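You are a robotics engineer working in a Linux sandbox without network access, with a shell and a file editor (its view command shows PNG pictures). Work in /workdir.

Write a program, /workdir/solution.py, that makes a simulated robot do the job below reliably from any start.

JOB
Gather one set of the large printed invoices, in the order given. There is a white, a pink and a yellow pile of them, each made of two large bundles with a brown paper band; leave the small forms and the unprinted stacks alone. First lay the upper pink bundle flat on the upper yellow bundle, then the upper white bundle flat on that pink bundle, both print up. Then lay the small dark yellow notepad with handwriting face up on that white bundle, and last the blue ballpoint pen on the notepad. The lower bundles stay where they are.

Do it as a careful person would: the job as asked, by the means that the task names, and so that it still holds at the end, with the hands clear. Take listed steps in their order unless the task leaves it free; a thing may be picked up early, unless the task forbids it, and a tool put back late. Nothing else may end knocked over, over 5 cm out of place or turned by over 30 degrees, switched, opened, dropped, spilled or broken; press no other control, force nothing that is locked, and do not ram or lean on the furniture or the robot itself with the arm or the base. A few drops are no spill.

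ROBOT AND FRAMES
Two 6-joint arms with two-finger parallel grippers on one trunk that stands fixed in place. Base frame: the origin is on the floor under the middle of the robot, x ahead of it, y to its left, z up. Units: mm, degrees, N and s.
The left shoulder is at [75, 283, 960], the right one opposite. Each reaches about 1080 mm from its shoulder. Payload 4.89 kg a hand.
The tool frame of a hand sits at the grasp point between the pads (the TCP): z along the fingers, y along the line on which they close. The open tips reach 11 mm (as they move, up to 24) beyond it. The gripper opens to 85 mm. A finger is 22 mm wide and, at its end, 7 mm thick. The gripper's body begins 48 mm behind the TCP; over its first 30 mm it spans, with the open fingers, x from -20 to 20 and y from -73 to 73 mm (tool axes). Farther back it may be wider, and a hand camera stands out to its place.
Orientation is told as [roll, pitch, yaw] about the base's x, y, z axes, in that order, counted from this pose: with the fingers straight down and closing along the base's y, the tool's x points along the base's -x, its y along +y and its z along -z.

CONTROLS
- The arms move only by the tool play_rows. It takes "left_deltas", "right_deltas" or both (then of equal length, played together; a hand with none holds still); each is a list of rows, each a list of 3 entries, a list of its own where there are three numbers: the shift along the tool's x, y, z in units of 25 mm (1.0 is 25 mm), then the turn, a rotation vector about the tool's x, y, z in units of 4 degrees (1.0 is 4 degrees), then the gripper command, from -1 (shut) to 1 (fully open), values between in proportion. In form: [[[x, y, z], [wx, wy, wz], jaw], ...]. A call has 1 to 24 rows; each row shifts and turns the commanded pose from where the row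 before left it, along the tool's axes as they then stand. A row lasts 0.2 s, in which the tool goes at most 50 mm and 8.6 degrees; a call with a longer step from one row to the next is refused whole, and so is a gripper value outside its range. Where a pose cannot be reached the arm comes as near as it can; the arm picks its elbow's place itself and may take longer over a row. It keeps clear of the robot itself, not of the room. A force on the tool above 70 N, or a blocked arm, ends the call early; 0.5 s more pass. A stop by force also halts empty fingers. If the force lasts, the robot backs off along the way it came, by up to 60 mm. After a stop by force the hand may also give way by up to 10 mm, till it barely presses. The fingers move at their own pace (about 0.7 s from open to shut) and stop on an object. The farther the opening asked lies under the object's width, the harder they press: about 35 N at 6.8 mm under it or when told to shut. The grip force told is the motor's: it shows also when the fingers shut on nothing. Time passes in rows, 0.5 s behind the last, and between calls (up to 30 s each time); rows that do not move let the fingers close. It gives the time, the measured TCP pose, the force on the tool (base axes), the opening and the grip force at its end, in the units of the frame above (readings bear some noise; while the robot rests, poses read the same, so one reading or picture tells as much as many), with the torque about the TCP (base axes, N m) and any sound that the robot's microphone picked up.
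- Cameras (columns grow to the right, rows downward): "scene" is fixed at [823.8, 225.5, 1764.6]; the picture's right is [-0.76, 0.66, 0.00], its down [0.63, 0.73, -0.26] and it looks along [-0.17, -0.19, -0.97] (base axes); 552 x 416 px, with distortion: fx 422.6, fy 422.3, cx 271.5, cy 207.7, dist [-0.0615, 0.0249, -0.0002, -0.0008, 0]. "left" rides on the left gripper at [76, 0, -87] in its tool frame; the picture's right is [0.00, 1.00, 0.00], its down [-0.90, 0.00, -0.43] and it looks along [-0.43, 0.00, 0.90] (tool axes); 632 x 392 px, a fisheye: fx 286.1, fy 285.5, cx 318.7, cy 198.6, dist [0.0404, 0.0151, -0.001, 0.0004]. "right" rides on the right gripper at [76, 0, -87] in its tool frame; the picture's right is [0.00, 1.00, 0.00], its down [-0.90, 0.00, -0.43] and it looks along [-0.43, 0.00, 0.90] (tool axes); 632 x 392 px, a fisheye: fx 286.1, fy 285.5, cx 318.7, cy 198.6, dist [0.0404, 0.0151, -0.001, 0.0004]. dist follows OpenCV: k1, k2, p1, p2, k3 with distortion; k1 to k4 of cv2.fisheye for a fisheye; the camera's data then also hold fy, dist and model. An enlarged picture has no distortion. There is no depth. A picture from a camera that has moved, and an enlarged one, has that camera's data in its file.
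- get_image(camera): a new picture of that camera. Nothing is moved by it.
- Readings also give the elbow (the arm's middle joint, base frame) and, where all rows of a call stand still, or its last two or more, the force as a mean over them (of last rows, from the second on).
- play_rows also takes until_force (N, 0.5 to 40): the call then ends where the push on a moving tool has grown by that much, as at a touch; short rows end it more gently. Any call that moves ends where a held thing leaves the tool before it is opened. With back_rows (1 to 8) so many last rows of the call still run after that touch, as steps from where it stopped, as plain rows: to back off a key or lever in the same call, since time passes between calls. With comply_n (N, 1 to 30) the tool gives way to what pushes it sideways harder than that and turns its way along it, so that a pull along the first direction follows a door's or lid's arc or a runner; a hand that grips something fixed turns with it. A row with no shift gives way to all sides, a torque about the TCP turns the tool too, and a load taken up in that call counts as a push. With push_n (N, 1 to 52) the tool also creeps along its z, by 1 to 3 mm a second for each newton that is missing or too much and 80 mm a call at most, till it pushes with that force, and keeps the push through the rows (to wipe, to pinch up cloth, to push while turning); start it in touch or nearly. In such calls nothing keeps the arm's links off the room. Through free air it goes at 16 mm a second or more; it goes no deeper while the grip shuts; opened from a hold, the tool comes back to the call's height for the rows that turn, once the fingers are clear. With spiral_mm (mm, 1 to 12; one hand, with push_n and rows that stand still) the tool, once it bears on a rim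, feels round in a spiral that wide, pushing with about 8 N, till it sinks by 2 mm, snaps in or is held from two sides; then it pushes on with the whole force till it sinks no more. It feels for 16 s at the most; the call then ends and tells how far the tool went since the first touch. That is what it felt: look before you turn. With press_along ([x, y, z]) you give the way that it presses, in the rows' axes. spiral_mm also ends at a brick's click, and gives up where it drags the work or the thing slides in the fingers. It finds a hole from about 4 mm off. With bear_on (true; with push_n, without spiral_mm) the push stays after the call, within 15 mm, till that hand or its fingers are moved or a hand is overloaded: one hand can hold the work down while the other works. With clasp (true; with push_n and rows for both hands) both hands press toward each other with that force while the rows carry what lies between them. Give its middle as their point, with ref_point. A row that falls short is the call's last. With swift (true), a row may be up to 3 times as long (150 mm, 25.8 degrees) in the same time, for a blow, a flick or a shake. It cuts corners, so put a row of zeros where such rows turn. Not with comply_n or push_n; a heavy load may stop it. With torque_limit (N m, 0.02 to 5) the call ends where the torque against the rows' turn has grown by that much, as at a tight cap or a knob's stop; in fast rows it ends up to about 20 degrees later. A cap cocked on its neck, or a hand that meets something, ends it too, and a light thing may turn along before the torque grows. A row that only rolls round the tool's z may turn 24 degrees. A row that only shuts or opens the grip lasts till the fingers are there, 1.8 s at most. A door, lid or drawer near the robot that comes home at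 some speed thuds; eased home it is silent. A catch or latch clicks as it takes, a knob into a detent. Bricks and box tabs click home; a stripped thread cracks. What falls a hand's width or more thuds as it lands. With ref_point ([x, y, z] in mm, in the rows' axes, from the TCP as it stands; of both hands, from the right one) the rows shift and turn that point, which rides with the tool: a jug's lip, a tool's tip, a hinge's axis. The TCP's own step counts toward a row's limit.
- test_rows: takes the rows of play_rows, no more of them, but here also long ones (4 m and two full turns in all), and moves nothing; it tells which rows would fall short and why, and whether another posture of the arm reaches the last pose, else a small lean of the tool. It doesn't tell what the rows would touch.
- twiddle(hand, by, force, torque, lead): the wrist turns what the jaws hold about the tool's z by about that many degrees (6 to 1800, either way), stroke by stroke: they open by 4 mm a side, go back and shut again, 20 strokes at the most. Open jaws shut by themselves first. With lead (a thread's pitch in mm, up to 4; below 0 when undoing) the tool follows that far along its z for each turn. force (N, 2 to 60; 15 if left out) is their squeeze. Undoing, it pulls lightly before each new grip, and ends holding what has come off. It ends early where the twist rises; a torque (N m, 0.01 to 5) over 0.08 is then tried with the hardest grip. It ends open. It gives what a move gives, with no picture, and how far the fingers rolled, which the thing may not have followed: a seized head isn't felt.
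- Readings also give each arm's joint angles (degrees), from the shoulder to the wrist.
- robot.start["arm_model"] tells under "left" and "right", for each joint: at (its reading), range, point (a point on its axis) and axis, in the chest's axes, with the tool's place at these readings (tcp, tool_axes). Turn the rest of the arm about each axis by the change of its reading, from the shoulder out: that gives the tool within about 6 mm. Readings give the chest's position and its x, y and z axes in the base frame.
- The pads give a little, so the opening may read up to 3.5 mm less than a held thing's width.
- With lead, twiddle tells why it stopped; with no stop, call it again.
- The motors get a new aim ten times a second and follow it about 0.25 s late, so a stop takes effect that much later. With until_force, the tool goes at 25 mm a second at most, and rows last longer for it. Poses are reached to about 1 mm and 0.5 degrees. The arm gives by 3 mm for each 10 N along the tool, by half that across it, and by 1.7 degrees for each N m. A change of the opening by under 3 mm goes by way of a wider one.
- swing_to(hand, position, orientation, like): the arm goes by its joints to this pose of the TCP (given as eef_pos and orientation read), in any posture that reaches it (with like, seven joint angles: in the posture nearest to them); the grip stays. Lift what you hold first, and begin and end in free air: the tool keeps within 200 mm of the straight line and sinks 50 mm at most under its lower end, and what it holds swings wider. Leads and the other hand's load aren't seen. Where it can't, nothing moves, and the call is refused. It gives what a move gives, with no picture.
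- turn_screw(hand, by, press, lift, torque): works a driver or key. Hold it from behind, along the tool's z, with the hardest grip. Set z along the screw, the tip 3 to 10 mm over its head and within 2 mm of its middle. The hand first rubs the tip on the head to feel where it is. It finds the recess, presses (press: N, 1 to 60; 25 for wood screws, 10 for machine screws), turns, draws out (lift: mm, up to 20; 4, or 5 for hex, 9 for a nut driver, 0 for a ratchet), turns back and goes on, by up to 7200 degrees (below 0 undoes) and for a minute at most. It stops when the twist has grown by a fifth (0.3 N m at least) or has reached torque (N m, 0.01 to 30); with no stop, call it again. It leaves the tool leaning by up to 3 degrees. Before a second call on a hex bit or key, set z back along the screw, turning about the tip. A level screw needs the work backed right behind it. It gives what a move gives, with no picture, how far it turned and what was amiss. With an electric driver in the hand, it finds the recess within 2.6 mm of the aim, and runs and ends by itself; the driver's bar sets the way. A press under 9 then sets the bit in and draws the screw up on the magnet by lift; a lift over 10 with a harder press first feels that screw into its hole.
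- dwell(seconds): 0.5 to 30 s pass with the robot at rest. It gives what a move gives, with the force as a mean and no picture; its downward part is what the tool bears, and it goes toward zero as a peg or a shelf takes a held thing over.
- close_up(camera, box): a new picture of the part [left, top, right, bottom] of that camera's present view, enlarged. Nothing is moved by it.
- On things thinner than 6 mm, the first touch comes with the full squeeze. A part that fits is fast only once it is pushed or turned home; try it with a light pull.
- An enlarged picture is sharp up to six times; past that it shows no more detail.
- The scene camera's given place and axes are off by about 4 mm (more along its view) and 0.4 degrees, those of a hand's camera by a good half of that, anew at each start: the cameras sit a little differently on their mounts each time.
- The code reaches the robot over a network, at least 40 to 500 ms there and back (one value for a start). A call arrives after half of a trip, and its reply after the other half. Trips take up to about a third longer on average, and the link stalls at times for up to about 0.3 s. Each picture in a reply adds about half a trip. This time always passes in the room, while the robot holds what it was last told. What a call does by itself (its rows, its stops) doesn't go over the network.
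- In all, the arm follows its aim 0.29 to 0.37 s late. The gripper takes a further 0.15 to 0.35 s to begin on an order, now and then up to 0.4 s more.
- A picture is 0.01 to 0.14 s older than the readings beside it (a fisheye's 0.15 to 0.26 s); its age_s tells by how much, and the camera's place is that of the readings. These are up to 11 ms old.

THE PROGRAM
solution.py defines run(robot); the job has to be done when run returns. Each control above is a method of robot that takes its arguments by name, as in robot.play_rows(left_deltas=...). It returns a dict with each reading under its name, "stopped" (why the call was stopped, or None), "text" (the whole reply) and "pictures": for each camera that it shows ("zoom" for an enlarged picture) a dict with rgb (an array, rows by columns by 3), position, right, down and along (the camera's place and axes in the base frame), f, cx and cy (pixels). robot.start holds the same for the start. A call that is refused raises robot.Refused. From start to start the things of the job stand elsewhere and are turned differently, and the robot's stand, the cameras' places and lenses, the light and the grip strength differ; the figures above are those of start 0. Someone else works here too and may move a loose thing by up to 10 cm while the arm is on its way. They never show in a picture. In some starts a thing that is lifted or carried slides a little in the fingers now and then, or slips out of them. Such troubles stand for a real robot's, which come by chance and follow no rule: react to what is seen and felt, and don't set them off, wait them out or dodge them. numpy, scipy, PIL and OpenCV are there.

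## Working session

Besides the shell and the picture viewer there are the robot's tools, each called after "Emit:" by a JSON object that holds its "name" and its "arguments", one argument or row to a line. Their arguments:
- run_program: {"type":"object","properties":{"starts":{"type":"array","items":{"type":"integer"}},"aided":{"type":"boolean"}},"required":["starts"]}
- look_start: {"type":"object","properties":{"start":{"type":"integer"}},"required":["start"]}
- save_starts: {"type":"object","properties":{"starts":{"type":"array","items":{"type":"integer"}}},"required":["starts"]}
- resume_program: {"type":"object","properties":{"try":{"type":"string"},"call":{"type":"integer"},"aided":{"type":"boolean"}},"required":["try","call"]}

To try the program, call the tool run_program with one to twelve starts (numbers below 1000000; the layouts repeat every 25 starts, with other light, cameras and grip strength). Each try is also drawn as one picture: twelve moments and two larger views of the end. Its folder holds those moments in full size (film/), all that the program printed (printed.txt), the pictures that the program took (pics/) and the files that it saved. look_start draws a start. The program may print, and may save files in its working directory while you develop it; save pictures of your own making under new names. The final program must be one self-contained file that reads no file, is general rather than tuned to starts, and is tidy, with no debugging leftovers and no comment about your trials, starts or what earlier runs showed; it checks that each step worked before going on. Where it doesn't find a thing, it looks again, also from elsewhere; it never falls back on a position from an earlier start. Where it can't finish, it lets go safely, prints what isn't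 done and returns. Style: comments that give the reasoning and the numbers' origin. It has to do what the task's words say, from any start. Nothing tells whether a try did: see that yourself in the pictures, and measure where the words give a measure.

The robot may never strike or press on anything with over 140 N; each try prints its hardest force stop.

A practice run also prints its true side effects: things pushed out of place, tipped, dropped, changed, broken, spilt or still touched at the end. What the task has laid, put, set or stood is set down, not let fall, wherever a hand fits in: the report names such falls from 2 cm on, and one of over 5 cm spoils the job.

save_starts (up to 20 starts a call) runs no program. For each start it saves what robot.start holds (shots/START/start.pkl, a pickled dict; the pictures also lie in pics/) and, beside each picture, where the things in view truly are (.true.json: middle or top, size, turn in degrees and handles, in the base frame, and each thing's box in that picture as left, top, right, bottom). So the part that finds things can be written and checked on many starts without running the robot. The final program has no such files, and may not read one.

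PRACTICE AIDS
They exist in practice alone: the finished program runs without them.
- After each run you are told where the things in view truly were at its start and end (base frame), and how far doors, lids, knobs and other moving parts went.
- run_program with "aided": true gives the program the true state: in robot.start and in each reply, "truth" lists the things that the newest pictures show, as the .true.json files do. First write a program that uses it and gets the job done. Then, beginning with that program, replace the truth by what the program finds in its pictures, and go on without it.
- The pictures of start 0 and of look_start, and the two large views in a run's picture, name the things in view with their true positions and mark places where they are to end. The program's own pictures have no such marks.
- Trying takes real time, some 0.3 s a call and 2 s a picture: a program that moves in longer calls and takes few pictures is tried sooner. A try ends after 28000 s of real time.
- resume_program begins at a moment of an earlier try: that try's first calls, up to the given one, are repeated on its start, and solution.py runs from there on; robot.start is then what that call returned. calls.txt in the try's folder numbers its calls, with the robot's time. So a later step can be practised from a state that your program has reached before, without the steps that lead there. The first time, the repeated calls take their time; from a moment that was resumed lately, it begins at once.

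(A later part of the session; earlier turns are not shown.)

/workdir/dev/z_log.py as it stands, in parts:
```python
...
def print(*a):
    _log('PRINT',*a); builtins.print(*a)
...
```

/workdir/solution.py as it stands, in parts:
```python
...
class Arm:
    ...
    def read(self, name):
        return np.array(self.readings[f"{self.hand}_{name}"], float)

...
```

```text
truly, at the start (base frame, mm): banded pink invoice bundle 01257 middle [696.0, 63.0, 777.0], turned -89.0 degrees; banded yellow invoice bundle 01257 middle [688.0, -213.0, 777.0], turned -96.0 degrees; banded white invoice bundle 01257 middle [702.0, 291.0, 778.0], turned -90.0 degrees; yellow notepad middle [925.0, 101.0, 842.0], turned -90.0 degrees; blue ballpoint pen middle [860.0, 227.0, 766.0], turned -90.0 degrees; banded yellow invoice bundle 01401 middle [689.0, -212.0, 766.0], turned -96.0 degrees; banded white invoice bundle 01401 middle [700.0, 290.0, 766.0], turned -90.0 degrees; face-down pink sheet 01248 middle [712.0, -474.0, 793.0], its own corners [[563.0, -568.0, 793.0], [583.0, -353.0, 793.0], [861.0, -380.0, 793.0], [840.0, -595.0, 793.0]], 100% lying open; gathered invoice stack middle [705.0, -468.0, 784.0], turned -96.0 degrees; banded pink invoice bundle 01401 middle [698.0, 64.0, 766.0], turned -89.0 degrees; gathered invoice stack middle [698.0, -462.0, 768.0], turned -97.0 degrees; face-down pink sheet 01249 middle [703.0, -503.0, 794.0], its own corners [[543.0, -577.0, 794.0], [591.0, -367.0, 794.0], [863.0, -429.0, 794.0], [814.0, -640.0, 792.0]], 100% lying open; face-down yellow sheet 01249 middle [716.0, -497.0, 794.0], its own corners [[556.0, -571.0, 794.0], [604.0, -361.0, 793.0], [876.0, -423.0, 793.0], [827.0, -634.0, 792.0]], 100% lying open
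truly, at the end (base frame, mm): banded pink invoice bundle 01257 middle [688.0, -215.0, 788.0], turned -95.0 degrees; banded yellow invoice bundle 01257 middle [689.0, -213.0, 777.0], turned -95.0 degrees; banded white invoice bundle 01257 middle [686.0, -215.0, 800.0], turned -95.0 degrees; yellow notepad middle [689.0, -217.0, 809.0], turned -97.0 degrees; blue ballpoint pen middle [685.0, -217.0, 817.0], turned -97.0 degrees; black rag middle [610.0, -778.0, 772.0], its own corners [[541.0, -825.0, 763.0], [681.0, -821.0, 764.0], [672.0, -730.0, 761.0], [537.0, -739.0, 757.0]], 66% lying open; banded white invoice bundle 01401 middle [700.0, 290.0, 766.0], turned -90.0 degrees; blank white slip stack middle [672.0, -659.0, 776.0], turned -98.0 degrees; red rag middle [578.0, -883.0, 770.0], its own corners [[564.0, -812.0, 762.0], [569.0, -954.0, 762.0], [598.0, -949.0, 765.0], [597.0, -817.0, 766.0]], 68% lying open; topmost face-down pink sheet 01250 middle [721.0, -570.0, 794.0], its own corners [[559.0, -641.0, 793.0], [612.0, -432.0, 795.0], [882.0, -499.0, 794.0], [830.0, -709.0, 790.0]], 100% lying open; face-down yellow sheet 01250 middle [720.0, -569.0, 794.0], its own corners [[559.0, -640.0, 793.0], [611.0, -431.0, 795.0], [882.0, -498.0, 794.0], [830.0, -708.0, 790.0]], 100% lying open; face-down white sheet 01250 middle [720.0, -568.0, 794.0], its own corners [[558.0, -639.0, 793.0], [611.0, -430.0, 794.0], [881.0, -497.0, 793.0], [829.0, -707.0, 789.0]], 100% lying open; face-down white sheet 01249 middle [718.0, -530.0, 793.0], its own corners [[563.0, -615.0, 793.0], [597.0, -402.0, 793.0], [873.0, -445.0, 793.0], [839.0, -659.0, 791.0]], 100% lying open; face-down pink sheet 01249 middle [703.0, -503.0, 794.0], its own corners [[543.0, -577.0, 794.0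], [591.0, -367.0, 794.0], [863.0, -429.0, 794.0], [814.0, -640.0, 792.0]], 100% lying open; paper clip middle [723.0, -790.0, 761.0], turned -150.0 degrees; flowered rag middle [652.0, -897.0, 759.0], its own corners [[613.0, -813.0, 767.0], [608.0, -946.0, 707.0], [685.0, -944.0, 698.0], [686.0, -813.0, 763.0]], 55% lying open
The set is gathered.

start 229: the program ran to its end; ended at 431 s after 196 calls; force stops 0; side effects: none; picture: runs/048_start229/film.png
truly, at the start (base frame, mm): banded pink invoice bundle 01257 middle [696.0, -37.0, 777.0], turned -89.0 degrees; banded yellow invoice bundle 01257 middle [688.0, -313.0, 777.0], turned -96.0 degrees; banded white invoice bundle 01257 middle [702.0, 191.0, 778.0], turned -90.0 degrees; yellow notepad middle [925.0, 1.0, 842.0], turned -90.0 degrees; blue ballpoint pen middle [936.0, 151.0, 766.0], turned -8.0 degrees; banded white invoice bundle 01401 middle [700.0, 190.0, 766.0], turned -90.0 degrees; banded yellow invoice bundle 01401 middle [689.0, -312.0, 766.0], turned -96.0 degrees; banded pink invoice bundle 01401 middle [697.0, -36.0, 766.0], turned -89.0 degrees
truly, at the end (base frame, mm): banded pink invoice bundle 01257 middle [691.0, -313.0, 788.0], turned -96.0 degrees; banded yellow invoice bundle 01257 middle [689.0, -313.0, 777.0], turned -95.0 degrees; banded white invoice bundle 01257 middle [692.0, -312.0, 800.0], turned -96.0 degrees; yellow notepad middle [684.0, -311.0, 809.0], turned -94.0 degrees; blue ballpoint pen middle [682.0, -313.0, 817.0], turned -95.0 degrees; blank white slip stack middle [672.0, -759.0, 776.0], turned -98.0 degrees; face-down pink sheet 01249 middle [703.0, -603.0, 794.0], its own corners [[543.0, -677.0, 794.0], [591.0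, -467.0, 794.0], [863.0, -529.0, 794.0], [814.0, -740.0, 792.0]], 100% lying open; topmost face-down pink sheet 01250 middle [721.0, -670.0, 794.0], its own corners [[559.0, -741.0, 793.0], [612.0, -532.0, 795.0], [882.0, -599.0, 794.0], [830.0, -809.0, 790.0]], 100% lying open; face-down yellow sheet 01250 middle [720.0, -669.0, 794.0], its own corners [[559.0, -740.0, 793.0], [611.0, -531.0, 795.0], [882.0, -598.0, 794.0], [830.0, -808.0, 790.0]], 100% lying open; face-down white sheet 01250 middle [720.0, -668.0, 794.0], its own corners [[558.0, -739.0, 793.0], [611.0, -530.0, 794.0], [881.0, -597.0, 793.0], [829.0, -807.0, 789.0]], 100% lying open; face-down white sheet 01249 middle [718.0, -630.0, 793.0], its own corners [[563.0, -715.0, 793.0], [597.0, -502.0, 793.0], [873.0, -545.0, 793.0], [839.0, -759.0, 791.0]], 100% lying open; face-down yellow sheet 01249 middle [716.0, -597.0, 794.0], its own corners [[556.0, -671.0, 794.0], [604.0, -461.0, 793.0], [876.0, -523.0, 793.0], [827.0, -734.0, 792.0]], 100% lying open; black rag middle [610.0, -878.0, 772.0], its own corners [[540.0, -925.0, 763.0], [681.0, -921.0, 764.0], [672.0, -830.0, 761.0], [537.0, -839.0, 757.0]], 66% lying open; banded white invoice bundle 01401 middle [700.0, 190.0, 766.0], turned -90.0 degrees; face-down pink sheet 01248 middle [712.0, -574.0, 793.0], its own corners [[563.0, -668.0, 793.0], [583.0, -453.0, 793.0], [861.0, -480.0, 793.0], [840.0, -695.0, 793.0]], 100% lying open; gathered invoice stack middle [705.0, -568.0, 784.0], turned -96.0 degrees
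The set is gathered.

start 230: the program ran to its end; ended at 455 s after 191 calls; force stops 0; side effects: none; picture: runs/048_start230/film.png
truly, at the start (base frame, mm): banded pink invoice bundle 01257 middle [696.0, 13.0, 777.0], turned -89.0 degrees; banded yellow invoice bundle 01257 middle [688.0, -263.0, 777.0], turned -96.0 degrees; banded white invoice bundle 01257 middle [702.0, 241.0, 778.0], turned -90.0 degrees; yellow notepad middle [925.0, 51.0, 842.0], turned -90.0 degrees; blue ballpoint pen middle [943.0, 213.0, 766.0], turned -3.0 degrees; banded white invoice bundle 01401 middle [700.0, 240.0, 766.0], turned -90.0 degrees; banded yellow invoice bundle 01401 middle [689.0, -262.0, 766.0], turned -96.0 degrees; banded pink invoice bundle 01401 middle [698.0, 14.0, 766.0], turned -89.0 degrees; small clear cup middle [922.0, 262.0, 778.0], turned -90.0 degrees
truly, at the end (base frame, mm): banded pink invoice bundle 01257 middle [689.0, -262.0, 788.0], turned -95.0 degrees; banded yellow invoice bundle 01257 middle [689.0, -263.0, 777.0], turned -95.0 degrees; banded white invoice bundle 01257 middle [689.0, -261.0, 800.0], turned -95.0 degrees; yellow notepad middle [681.0, -260.0, 809.0], turned -94.0 degrees; blue ballpoint pen middle [682.0, -267.0, 817.0], turned -94.0 degrees; blank white slip stack middle [672.0, -709.0, 776.0], turned -98.0 degrees; black rag middle [610.0, -828.0, 772.0], its own corners [[540.0, -875.0, 763.0], [681.0, -871.0, 764.0], [672.0, -780.0, 761.0], [537.0, -789.0, 757.0]], 66% lying open; banded white invoice bundle 01401 middle [700.0, 240.0, 766.0], turned -90.0 degrees; topmost face-down pink sheet 01250 middle [721.0, -620.0, 794.0], its own corners [[559.0, -691.0, 793.0], [612.0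, -482.0, 795.0], [882.0, -549.0, 794.0], [830.0, -759.0, 790.0]], 100% lying open; face-down yellow sheet 01250 middle [720.0, -619.0, 794.0], its own corners [[559.0, -690.0, 793.0], [611.0, -481.0, 795.0], [882.0, -548.0, 794.0], [830.0, -758.0, 790.0]], 100% lying open; face-down white sheet 01250 middle [720.0, -618.0, 794.0], its own corners [[558.0, -689.0, 793.0], [611.0, -480.0, 794.0], [881.0, -547.0, 793.0], [829.0, -757.0, 789.0]], 100% lying open; face-down pink sheet 01249 middle [703.0, -553.0, 794.0], its own corners [[543.0, -627.0, 794.0], [591.0, -417.0, 794.0], [863.0, -479.0, 794.0], [814.0, -690.0, 792.0]], 100% lying open; face-down white sheet 01249 middle [718.0, -580.0, 793.0], its own corners [[563.0, -665.0, 793.0], [597.0, -452.0, 793.0], [873.0, -495.0, 793.0], [839.0, -709.0, 791.0]], 100% lying open; face-down yellow sheet 01249 middle [716.0, -547.0, 794.0], its own corners [[556.0, -621.0, 794.0], [604.0, -411.0, 793.0], [876.0, -473.0, 793.0], [827.0, -684.0, 792.0]], 100% lying open; red rag middle [578.0, -933.0, 770.0], its own corners [[564.0, -862.0, 762.0], [569.0, -1004.0, 762.0], [598.0, -999.0, 765.0], [596.0, -867.0, 766.0]], 68% lying open; face-down pink sheet 01248 middle [712.0, -524.0, 793.0], its own corners [[563.0, -618.0, 793.0], [583.0, -403.0, 793.0], [861.0, -430.0, 793.0], [840.0, -645.0, 793.0]], 100% lying open
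The set is gathered.

start 231: the program ran to its end; ended at 439 s after 185 calls; force stops 0; side effects: none; picture: runs/048_start231/film.png
truly, at the start (base frame, mm): banded pink invoice bundle 01257 middle [646.0, 63.0, 777.0], turned -89.0 degrees; banded yellow invoice bundle 01257 middle [638.0, -213.0, 777.0], turned -96.0 degrees; banded white invoice bundle 01257 middle [652.0, 291.0, 778.0], turned -90.0 degrees; yellow notepad middle [875.0, 101.0, 842.0], turned -90.0 degrees; blue ballpoint pen middle [823.0, 212.0, 766.0], turned -106.0 degrees; banded yellow invoice bundle 01401 middle [639.0, -212.0, 766.0], turned -96.0 degrees; face-down pink sheet 01248 middle [662.0, -474.0, 793.0], its own corners [[513.0, -568.0, 793.0], [533.0, -353.0, 793.0], [811.0, -380.0, 793.0], [790.0, -595.0, 793.0]], 100% lying open; gathered invoice stack middle [655.0, -468.0, 784.0], turned -96.0 degrees; gathered invoice stack middle [648.0, -462.0, 768.0], turned -97.0 degrees; banded white invoice bundle 01401 middle [650.0, 290.0, 766.0], turned -90.0 degrees; face-down yellow sheet 01249 middle [666.0, -497.0, 794.0], its own corners [[506.0, -571.0, 794.0], [554.0, -361.0, 793.0], [826.0, -423.0, 793.0], [777.0, -634.0, 792.0]], 100% lying open; face-down pink sheet 01249 middle [653.0, -503.0, 794.0], its own corners [[493.0, -577.0, 794.0], [541.0, -367.0, 794.0], [813.0, -429.0, 794.0], [764.0, -640.0, 792.0]], 100% lying open; face-down white sheet 01249 middle [668.0, -530.0, 793.0], its own corners [[513.0, -615.0, 793.0], [547.0, -402.0, 793.0], [823.0, -445.0, 793.0], [789.0, -659.0, 791.0]], 100% lying open; grey card box lid middle [948.0, -44.0, 809.0], turned -91.0 degrees; grey photocopy sheet middle [955.0, -401.0, 760.0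], its own corners [[860.0, -256.0, 760.0], [839.0, -530.0, 760.0], [1050.0, -546.0, 760.0], [1071.0, -273.0, 764.0]], 100% lying open; grey card box middle [948.0, -44.0, 786.0], turned -91.0 degrees
truly, at the end (base frame, mm): banded pink invoice bundle 01257 middle [638.0, -214.0, 788.0], turned -96.0 degrees; banded yellow invoice bundle 01257 middle [639.0, -213.0, 777.0], turned -95.0 degrees; banded white invoice bundle 01257 middle [639.0, -215.0, 800.0], turned -96.0 degrees; yellow notepad middle [642.0, -218.0, 809.0], turned -96.0 degrees; blue ballpoint pen middle [639.0, -219.0, 817.0], turned -96.0 degrees; black rag middle [560.0, -778.0, 772.0], its own corners [[491.0, -825.0, 763.0], [631.0, -821.0, 764.0], [622.0, -730.0, 761.0], [487.0, -739.0, 757.0]], 66% lying open; banded white invoice bundle 01401 middle [650.0, 290.0, 766.0], turned -90.0 degrees; blank white slip stack middle [622.0, -659.0, 776.0], turned -98.0 degrees; topmost face-down pink sheet 01250 middle [671.0, -570.0, 794.0], its own corners [[509.0, -641.0, 793.0], [562.0, -432.0, 795.0], [832.0, -499.0, 794.0], [780.0, -709.0, 790.0]], 100% lying open; face-down yellow sheet 01250 middle [670.0, -569.0, 794.0], its own corners [[509.0, -640.0, 793.0], [561.0, -431.0, 795.0], [832.0, -498.0, 794.0], [780.0, -708.0, 790.0]], 100% lying open; face-down white sheet 01250 middle [670.0, -568.0, 794.0], its own corners [[508.0, -639.0, 793.0], [561.0, -430.0, 794.0], [831.0, -497.0, 793.0], [779.0, -707.0, 789.0]], 100% lying open; red rag middle [528.0, -883.0, 770.0], its own corners [[514.0, -812.0, 762.0], [519.0, -954.0, 762.0], [548.0, -949.0, 765.0], [547.0, -817.0, 766.0]], 68% lying open; face-down white sheet 01249 middle [668.0, -530.0, 793.0], its own corners [[513.0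, -615.0, 793.0], [547.0, -402.0, 793.0], [823.0, -445.0, 793.0], [789.0, -659.0, 791.0]], 100% lying open; face-down pink sheet 01249 middle [653.0, -503.0, 794.0], its own corners [[493.0, -577.0, 794.0], [541.0, -367.0, 794.0], [813.0, -429.0, 794.0], [764.0, -640.0, 792.0]], 100% lying open; paper clip middle [673.0, -790.0, 761.0], turned -150.0 degrees; face-down yellow sheet 01249 middle [666.0, -497.0, 794.0], its own corners [[506.0, -571.0, 794.0], [554.0, -361.0, 793.0], [826.0, -423.0, 793.0], [777.0, -634.0, 792.0]], 100% lying open
The set is gathered.

start 257: the program ran to its end; ended at 487 s after 205 calls; force stops 0; side effects: none; picture: runs/048_start257/film.png
truly, at the start (base frame, mm): banded pink invoice bundle 01257 middle [746.0, -37.0, 777.0], turned -89.0 degrees; banded yellow invoice bundle 01257 middle [738.0, -313.0, 777.0], turned -96.0 degrees; banded white invoice bundle 01257 middle [752.0, 191.0, 778.0], turned -90.0 degrees; yellow notepad middle [975.0, 1.0, 842.0], turned -90.0 degrees; blue ballpoint pen middle [975.0, 134.0, 766.0], turned -180.0 degrees; banded white invoice bundle 01401 middle [750.0, 190.0, 766.0], turned -90.0 degrees; banded yellow invoice bundle 01401 middle [739.0, -312.0, 766.0], turned -96.0 degrees; banded pink invoice bundle 01401 middle [747.0, -36.0, 766.0], turned -89.0 degrees
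truly, at the end (base frame, mm): banded pink invoice bundle 01257 middle [740.0, -312.0, 788.0], turned -96.0 degrees; banded yellow invoice bundle 01257 middle [739.0, -313.0, 777.0], turned -95.0 degrees; banded white invoice bundle 01257 middle [740.0, -312.0, 800.0], turned -96.0 degrees; yellow notepad middle [730.0, -313.0, 809.0], turned -96.0 degrees; blue ballpoint pen middle [728.0, -311.0, 816.0], turned 94.0 degrees; blank white slip stack middle [722.0, -759.0, 776.0], turned -98.0 degrees; black rag middle [660.0, -878.0, 772.0], its own corners [[590.0, -925.0, 763.0], [731.0, -921.0, 764.0], [722.0, -830.0, 761.0], [587.0, -839.0, 757.0]], 66% lying open; face-down pink sheet 01249 middle [753.0, -603.0, 794.0], its own corners [[593.0, -677.0, 794.0], [641.0, -467.0, 794.0], [913.0, -529.0, 794.0], [864.0, -740.0, 792.0]], 100% lying open; face-down white sheet 01250 middle [770.0, -668.0, 794.0], its own corners [[608.0, -739.0, 793.0], [661.0, -530.0, 794.0], [931.0, -597.0, 793.0], [879.0, -807.0, 789.0]], 100% lying open; face-down yellow sheet 01250 middle [770.0, -669.0, 794.0], its own corners [[609.0, -740.0, 793.0], [661.0, -531.0, 795.0], [932.0, -598.0, 794.0], [880.0, -808.0, 790.0]], 100% lying open; topmost face-down pink sheet 01250 middle [771.0, -670.0, 794.0], its own corners [[609.0, -741.0, 793.0], [662.0, -532.0, 795.0], [932.0, -599.0, 794.0], [880.0, -809.0, 790.0]], 100% lying open; banded white invoice bundle 01401 middle [750.0, 190.0, 766.0], turned -90.0 degrees; face-down white sheet 01249 middle [768.0, -630.0, 793.0], its own corners [[613.0, -715.0, 793.0], [647.0, -502.0, 793.0], [923.0, -545.0, 793.0], [889.0, -759.0, 791.0]], 100% lying open; face-down yellow sheet 01249 middle [766.0, -597.0, 794.0], its own corners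 [[606.0, -671.0, 794.0], [654.0, -461.0, 793.0], [926.0, -523.0, 793.0], [877.0, -734.0, 792.0]], 100% lying open; face-down pink sheet 01248 middle [762.0, -574.0, 793.0], its own corners [[613.0, -668.0, 793.0], [633.0, -453.0, 793.0], [911.0, -480.0, 793.0], [890.0, -695.0, 793.0]], 100% lying open; gathered invoice stack middle [755.0, -568.0, 784.0], turned -96.0 degrees
The set is gathered.

start 233: the program ran to its end; ended at 482 s after 209 calls; force stops 0; side effects: none; picture: runs/048_start233/film.png
truly, at the start (base frame, mm): banded pink invoice bundle 01257 middle [746.0, 13.0, 777.0], turned -89.0 degrees; banded yellow invoice bundle 01257 middle [738.0, -263.0, 777.0], turned -96.0 degrees; banded white invoice bundle 01257 middle [752.0, 241.0, 778.0], turned -90.0 degrees; yellow notepad middle [975.0, 51.0, 842.0], turned -90.0 degrees; blue ballpoint pen middle [923.0, 256.0, 766.0], turned -90.0 degrees; banded yellow invoice bundle 01401 middle [739.0, -262.0, 766.0], turned -96.0 degrees; banded white invoice bundle 01401 middle [750.0, 240.0, 766.0], turned -90.0 degrees; banded pink invoice bundle 01401 middle [748.0, 14.0, 766.0], turned -89.0 degrees
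truly, at the end (base frame, mm): banded pink invoice bundle 01257 middle [739.0, -264.0, 788.0], turned -96.0 degrees; banded yellow invoice bundle 01257 middle [739.0, -263.0, 777.0], turned -95.0 degrees; banded white invoice bundle 01257 middle [740.0, -262.0, 800.0], turned -96.0 degrees; yellow notepad middle [733.0, -262.0, 809.0], turned -97.0 degrees; blue ballpoint pen middle [732.0, -262.0, 817.0], turned -97.0 degrees; black rag middle [660.0, -828.0, 772.0], its own corners [[590.0, -875.0, 763.0], [731.0, -871.0, 764.0], [722.0, -780.0, 761.0], [587.0, -789.0, 757.0]], 66% lying open; blank white slip stack middle [722.0, -709.0, 776.0], turned -98.0 degrees; banded white invoice bundle 01401 middle [750.0, 240.0, 766.0], turned -90.0 degrees; topmost face-down pink sheet 01250 middle [771.0, -620.0, 794.0], its own corners [[609.0, -691.0, 793.0], [662.0, -482.0, 795.0], [932.0, -549.0, 794.0], [880.0, -759.0, 790.0]], 100% lying open; face-down yellow sheet 01250 middle [770.0, -619.0, 794.0], its own corners [[609.0, -690.0, 793.0], [661.0, -481.0, 795.0], [932.0, -548.0, 794.0], [880.0, -758.0, 790.0]], 100% lying open; face-down white sheet 01250 middle [770.0, -618.0, 794.0], its own corners [[608.0, -689.0, 793.0], [661.0, -480.0, 794.0], [931.0, -547.0, 793.0], [879.0, -757.0, 789.0]], 100% lying open; red rag middle [628.0, -933.0, 770.0], its own corners [[614.0, -862.0, 762.0], [619.0, -1004.0, 762.0], [648.0, -999.0, 765.0], [646.0, -867.0, 766.0]], 68% lying open; face-down pink sheet 01249 middle [753.0, -553.0, 794.0], its own corners [[593.0, -627.0, 794.0], [641.0, -417.0, 794.0], [913.0, -479.0, 794.0], [864.0, -690.0, 792.0]], 100% lying open; face-down white sheet 01249 middle [768.0, -580.0, 793.0], its own corners [[613.0, -665.0, 793.0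], [647.0, -452.0, 793.0], [923.0, -495.0, 793.0], [889.0, -709.0, 791.0]], 100% lying open; face-down yellow sheet 01249 middle [766.0, -547.0, 794.0], its own corners [[606.0, -621.0, 794.0], [654.0, -411.0, 793.0], [926.0, -473.0, 793.0], [877.0, -684.0, 792.0]], 100% lying open
The set is gathered.

start 234: the program ran to its end; ended at 524 s after 210 calls; force stops 0; side effects: none; picture: runs/048_start234/film.png
truly, at the start (base frame, mm): banded pink invoice bundle 01257 middle [696.0, 13.0, 777.0], turned -88.0 degrees; banded yellow invoice bundle 01257 middle [688.0, -263.0, 777.0], turned -95.0 degrees; banded white invoice bundle 01257 middle [702.0, 241.0, 778.0], turned -90.0 degrees; yellow notepad middle [925.0, 51.0, 842.0], turned -90.0 degrees; blue ballpoint pen middle [927.0, 184.0, 766.0], turned 178.0 degrees; banded white invoice bundle 01401 middle [700.0, 240.0, 766.0], turned -90.0 degrees; banded yellow invoice bundle 01401 middle [689.0, -262.0, 766.0], turned -96.0 degrees; banded pink invoice bundle 01401 middle [697.0, 14.0, 766.0], turned -88.0 degrees; small clear cup middle [922.0, 262.0, 778.0], turned -90.0 degrees
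truly, at the end (base frame, mm): banded pink invoice bundle 01257 middle [691.0, -262.0, 788.0], turned -96.0 degrees; banded yellow invoice bundle 01257 middle [689.0, -263.0, 777.0], turned -95.0 degrees; banded white invoice bundle 01257 middle [691.0, -260.0, 800.0], turned -96.0 degrees; yellow notepad middle [683.0, -259.0, 809.0], turned -96.0 degrees; blue ballpoint pen middle [693.0, -266.0, 816.0], turned 84.0 degrees; blank white slip stack middle [672.0, -709.0, 776.0], turned -98.0 degrees; black rag middle [610.0, -828.0, 772.0], its own corners [[541.0, -875.0, 763.0], [681.0, -870.0, 764.0], [672.0, -780.0, 761.0], [537.0, -789.0, 757.0]], 66% lying open; banded white invoice bundle 01401 middle [700.0, 240.0, 766.0], turned -90.0 degrees; topmost face-down pink sheet 01250 middle [721.0, -620.0, 794.0], its own corners [[560.0, -691.0, 793.0], [612.0, -481.0, 795.0], [882.0, -549.0, 794.0], [830.0, -758.0, 790.0]], 100% lying open; face-down yellow sheet 01250 middle [721.0, -619.0, 794.0], its own corners [[559.0, -690.0, 793.0], [611.0, -480.0, 795.0], [882.0, -548.0, 794.0], [830.0, -757.0, 790.0]], 100% lying open; face-down white sheet 01250 middle [720.0, -618.0, 794.0], its own corners [[559.0, -689.0, 793.0], [611.0, -479.0, 794.0], [881.0, -547.0, 793.0], [829.0, -756.0, 789.0]], 100% lying open; face-down pink sheet 01249 middle [703.0, -553.0, 794.0], its own corners [[543.0, -627.0, 794.0], [591.0, -416.0, 794.0], [863.0, -479.0, 794.0], [815.0, -690.0, 792.0]], 100% lying open; face-down white sheet 01249 middle [718.0, -580.0, 793.0], its own corners [[563.0, -665.0, 793.0], [597.0, -452.0, 793.0], [873.0, -495.0, 793.0], [839.0, -708.0, 791.0]], 100% lying open; face-down yellow sheet 01249 middle [716.0, -547.0, 794.0], its own corners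 [[556.0, -621.0, 794.0], [604.0, -410.0, 793.0], [876.0, -473.0, 793.0], [828.0, -684.0, 792.0]], 100% lying open; red rag middle [578.0, -933.0, 770.0], its own corners [[564.0, -862.0, 762.0], [570.0, -1004.0, 762.0], [599.0, -999.0, 765.0], [597.0, -867.0, 766.0]], 68% lying open; face-down pink sheet 01248 middle [712.0, -524.0, 793.0], its own corners [[563.0, -618.0, 793.0], [583.0, -403.0, 793.0], [861.0, -430.0, 793.0], [841.0, -645.0, 793.0]], 100% lying open
The set is gathered.

start 235: the program ran to its end; ended at 403 s after 184 calls; force stops 0; side effects: none; picture: runs/048_start235/film.png
truly, at the start (base frame, mm): banded pink invoice bundle 01257 middle [746.0, 63.0, 777.0], turned -89.0 degrees; banded yellow invoice bundle 01257 middle [738.0, -213.0, 777.0], turned -96.0 degrees; banded white invoice bundle 01257 middle [752.0, 291.0, 778.0], turned -90.0 degrees; yellow notepad middle [975.0, 101.0, 842.0], turned -90.0 degrees; blue ballpoint pen middle [923.0, 212.0, 766.0], turned -106.0 degrees; banded yellow invoice bundle 01401 middle [739.0, -212.0, 766.0], turned -96.0 degrees; banded white invoice bundle 01401 middle [750.0, 290.0, 766.0], turned -90.0 degrees; banded pink invoice bundle 01401 middle [748.0, 64.0, 766.0], turned -89.0 degrees
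truly, at the end (base frame, mm): banded pink invoice bundle 01257 middle [737.0, -215.0, 788.0], turned -96.0 degrees; banded yellow invoice bundle 01257 middle [739.0, -213.0, 777.0], turned -95.0 degrees; banded white invoice bundle 01257 middle [735.0, -215.0, 800.0], turned -97.0 degrees; yellow notepad middle [725.0, -216.0, 809.0], turned -97.0 degrees; blue ballpoint pen middle [723.0, -216.0, 817.0], turned -98.0 degrees; black rag middle [660.0, -778.0, 772.0], its own corners [[591.0, -825.0, 763.0], [731.0, -821.0, 764.0], [722.0, -730.0, 761.0], [587.0, -739.0, 757.0]], 66% lying open; banded white invoice bundle 01401 middle [750.0, 290.0, 766.0], turned -90.0 degrees; blank white slip stack middle [722.0, -659.0, 776.0], turned -98.0 degrees; red rag middle [628.0, -883.0, 770.0], its own corners [[614.0, -812.0, 762.0], [619.0, -954.0, 762.0], [648.0, -949.0, 765.0], [647.0, -817.0, 766.0]], 68% lying open; topmost face-down pink sheet 01250 middle [771.0, -570.0, 794.0], its own corners [[609.0, -641.0, 793.0], [662.0, -432.0, 795.0], [932.0, -499.0, 794.0], [880.0, -709.0, 790.0]], 100% lying open; face-down yellow sheet 01250 middle [770.0, -569.0, 794.0], its own corners [[609.0, -640.0, 793.0], [661.0, -431.0, 795.0], [932.0, -498.0, 794.0], [880.0, -708.0, 790.0]], 100% lying open; face-down white sheet 01250 middle [770.0, -568.0, 794.0], its own corners [[608.0, -639.0, 793.0], [661.0, -430.0, 794.0], [931.0, -497.0, 793.0], [879.0, -707.0, 789.0]], 100% lying open
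The set is gathered.

start 237: the program ran to its end; ended at 496 s after 199 calls; force stops 0; side effects: none; picture: runs/048_start237/film.png
truly, at the start (base frame, mm): banded pink invoice bundle 01257 middle [696.0, -37.0, 777.0], turned -89.0 degrees; banded yellow invoice bundle 01257 middle [688.0, -313.0, 777.0], turned -96.0 degrees; banded white invoice bundle 01257 middle [702.0, 191.0, 778.0], turned -90.0 degrees; yellow notepad middle [925.0, 1.0, 842.0], turned -90.0 degrees; blue ballpoint pen middle [873.0, 112.0, 766.0], turned -106.0 degrees; banded yellow invoice bundle 01401 middle [689.0, -312.0, 766.0], turned -96.0 degrees; banded white invoice bundle 01401 middle [700.0, 190.0, 766.0], turned -90.0 degrees; gathered invoice stack middle [705.0, -568.0, 784.0], turned -96.0 degrees; face-down pink sheet 01248 middle [712.0, -574.0, 793.0], its own corners [[563.0, -668.0, 793.0], [583.0, -453.0, 793.0], [861.0, -480.0, 793.0], [840.0, -695.0, 793.0]], 100% lying open; gathered invoice stack middle [698.0, -562.0, 768.0], turned -97.0 degrees; face-down yellow sheet 01249 middle [716.0, -597.0, 794.0], its own corners [[556.0, -671.0, 794.0], [604.0, -461.0, 793.0], [876.0, -523.0, 793.0], [827.0, -734.0, 792.0]], 100% lying open; face-down pink sheet 01249 middle [703.0, -603.0, 794.0], its own corners [[543.0, -677.0, 794.0], [591.0, -467.0, 794.0], [863.0, -529.0, 794.0], [814.0, -740.0, 792.0]], 100% lying open; face-down white sheet 01249 middle [718.0, -630.0, 793.0], its own corners [[563.0, -715.0, 793.0], [597.0, -502.0, 793.0], [873.0, -545.0, 793.0], [839.0, -759.0, 791.0]], 100% lying open; banded pink invoice bundle 01401 middle [697.0, -36.0, 766.0], turned -89.0 degrees; face-down white sheet 01250 middle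 [720.0, -668.0, 794.0], its own corners [[558.0, -739.0, 793.0], [611.0, -530.0, 794.0], [881.0, -597.0, 793.0], [829.0, -807.0, 789.0]], 100% lying open; face-down yellow sheet 01250 middle [720.0, -669.0, 794.0], its own corners [[559.0, -740.0, 793.0], [611.0, -531.0, 795.0], [882.0, -598.0, 794.0], [830.0, -808.0, 790.0]], 100% lying open
truly, at the end (base frame, mm): banded pink invoice bundle 01257 middle [690.0, -313.0, 788.0], turned -96.0 degrees; banded yellow invoice bundle 01257 middle [689.0, -313.0, 777.0], turned -95.0 degrees; banded white invoice bundle 01257 middle [690.0, -312.0, 800.0], turned -95.0 degrees; yellow notepad middle [684.0, -311.0, 809.0], turned -94.0 degrees; blue ballpoint pen middle [682.0, -311.0, 817.0], turned -94.0 degrees; blank white slip stack middle [672.0, -759.0, 776.0], turned -98.0 degrees; topmost face-down pink sheet 01250 middle [721.0, -670.0, 794.0], its own corners [[559.0, -741.0, 793.0], [612.0, -532.0, 795.0], [882.0, -599.0, 794.0], [830.0, -809.0, 790.0]], 100% lying open; face-down yellow sheet 01250 middle [720.0, -669.0, 794.0], its own corners [[559.0, -740.0, 793.0], [611.0, -531.0, 795.0], [882.0, -598.0, 794.0], [830.0, -808.0, 790.0]], 100% lying open; face-down pink sheet 01249 middle [703.0, -603.0, 794.0], its own corners [[543.0, -677.0, 794.0], [591.0, -467.0, 794.0], [863.0, -529.0, 794.0], [814.0, -740.0, 792.0]], 100% lying open; face-down white sheet 01250 middle [720.0, -668.0, 794.0], its own corners [[558.0, -739.0, 793.0], [611.0, -530.0, 794.0], [881.0, -597.0, 793.0], [829.0, -807.0, 789.0]], 100% lying open; face-down white sheet 01249 middle [718.0, -630.0, 793.0], its own corners [[563.0, -715.0, 793.0], [597.0, -502.0, 793.0], [873.0, -545.0, 793.0], [839.0, -759.0, 791.0]], 100%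 lying open; face-down yellow sheet 01249 middle [716.0, -597.0, 794.0], its own corners [[556.0, -671.0, 794.0], [604.0, -461.0, 793.0], [876.0, -523.0, 793.0], [827.0, -734.0, 792.0]], 100% lying open; black rag middle [610.0, -878.0, 772.0], its own corners [[540.0, -925.0, 763.0], [681.0, -921.0, 764.0], [672.0, -830.0, 761.0], [537.0, -839.0, 757.0]], 66% lying open; face-down pink sheet 01248 middle [712.0, -574.0, 793.0], its own corners [[563.0, -668.0, 793.0], [583.0, -453.0, 793.0], [861.0, -480.0, 793.0], [840.0, -695.0, 793.0]], 100% lying open; banded white invoice bundle 01401 middle [700.0, 190.0, 766.0], turned -90.0 degrees; gathered invoice stack middle [705.0, -568.0, 784.0], turned -96.0 degrees
The set is gathered.
```

```bash
cd /workdir && cmp solution.py dev/final_v3.py && echo SAME && wc -l solution.py && ls runs | grep '^048' && python -c "import ast;ast.parse(open('solution.py').read());print('ok')" && for s in 225 226; do echo "== $s"; cat runs/048_start$s/printed.txt; done
```

```text
SAME
1294 solution.py
048_start225
048_start226
048_start228
048_start229
048_start230
048_start231
048_start233
048_start234
048_start235
048_start237
048_start252
048_start257
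ok
== 225
the left hand did not get to [ 693. -247.  848.] (stopped in row 7 (left hand): the held thing left the tool; the commanded pose is now the measured one)
The set is gathered.
== 226
the pen is not in the hand
the left hand did not get to [719.  -9. 888.] (stopped in row 17 (left hand): the held thing left the tool; the commanded pose is now the measured one)
The set is gathered.
```

View /workdir/runs/048_start225/film.png

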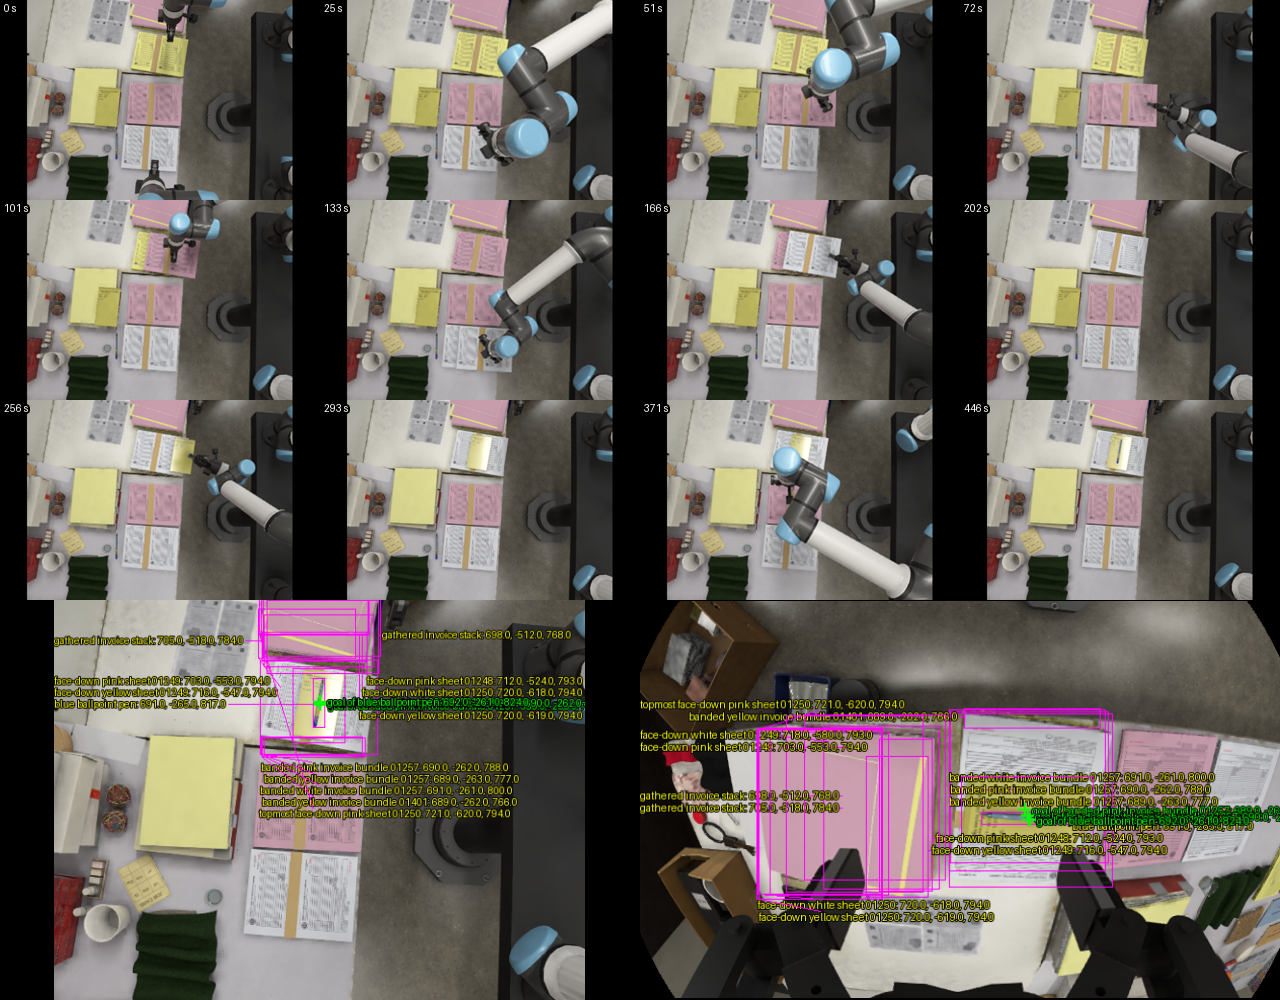

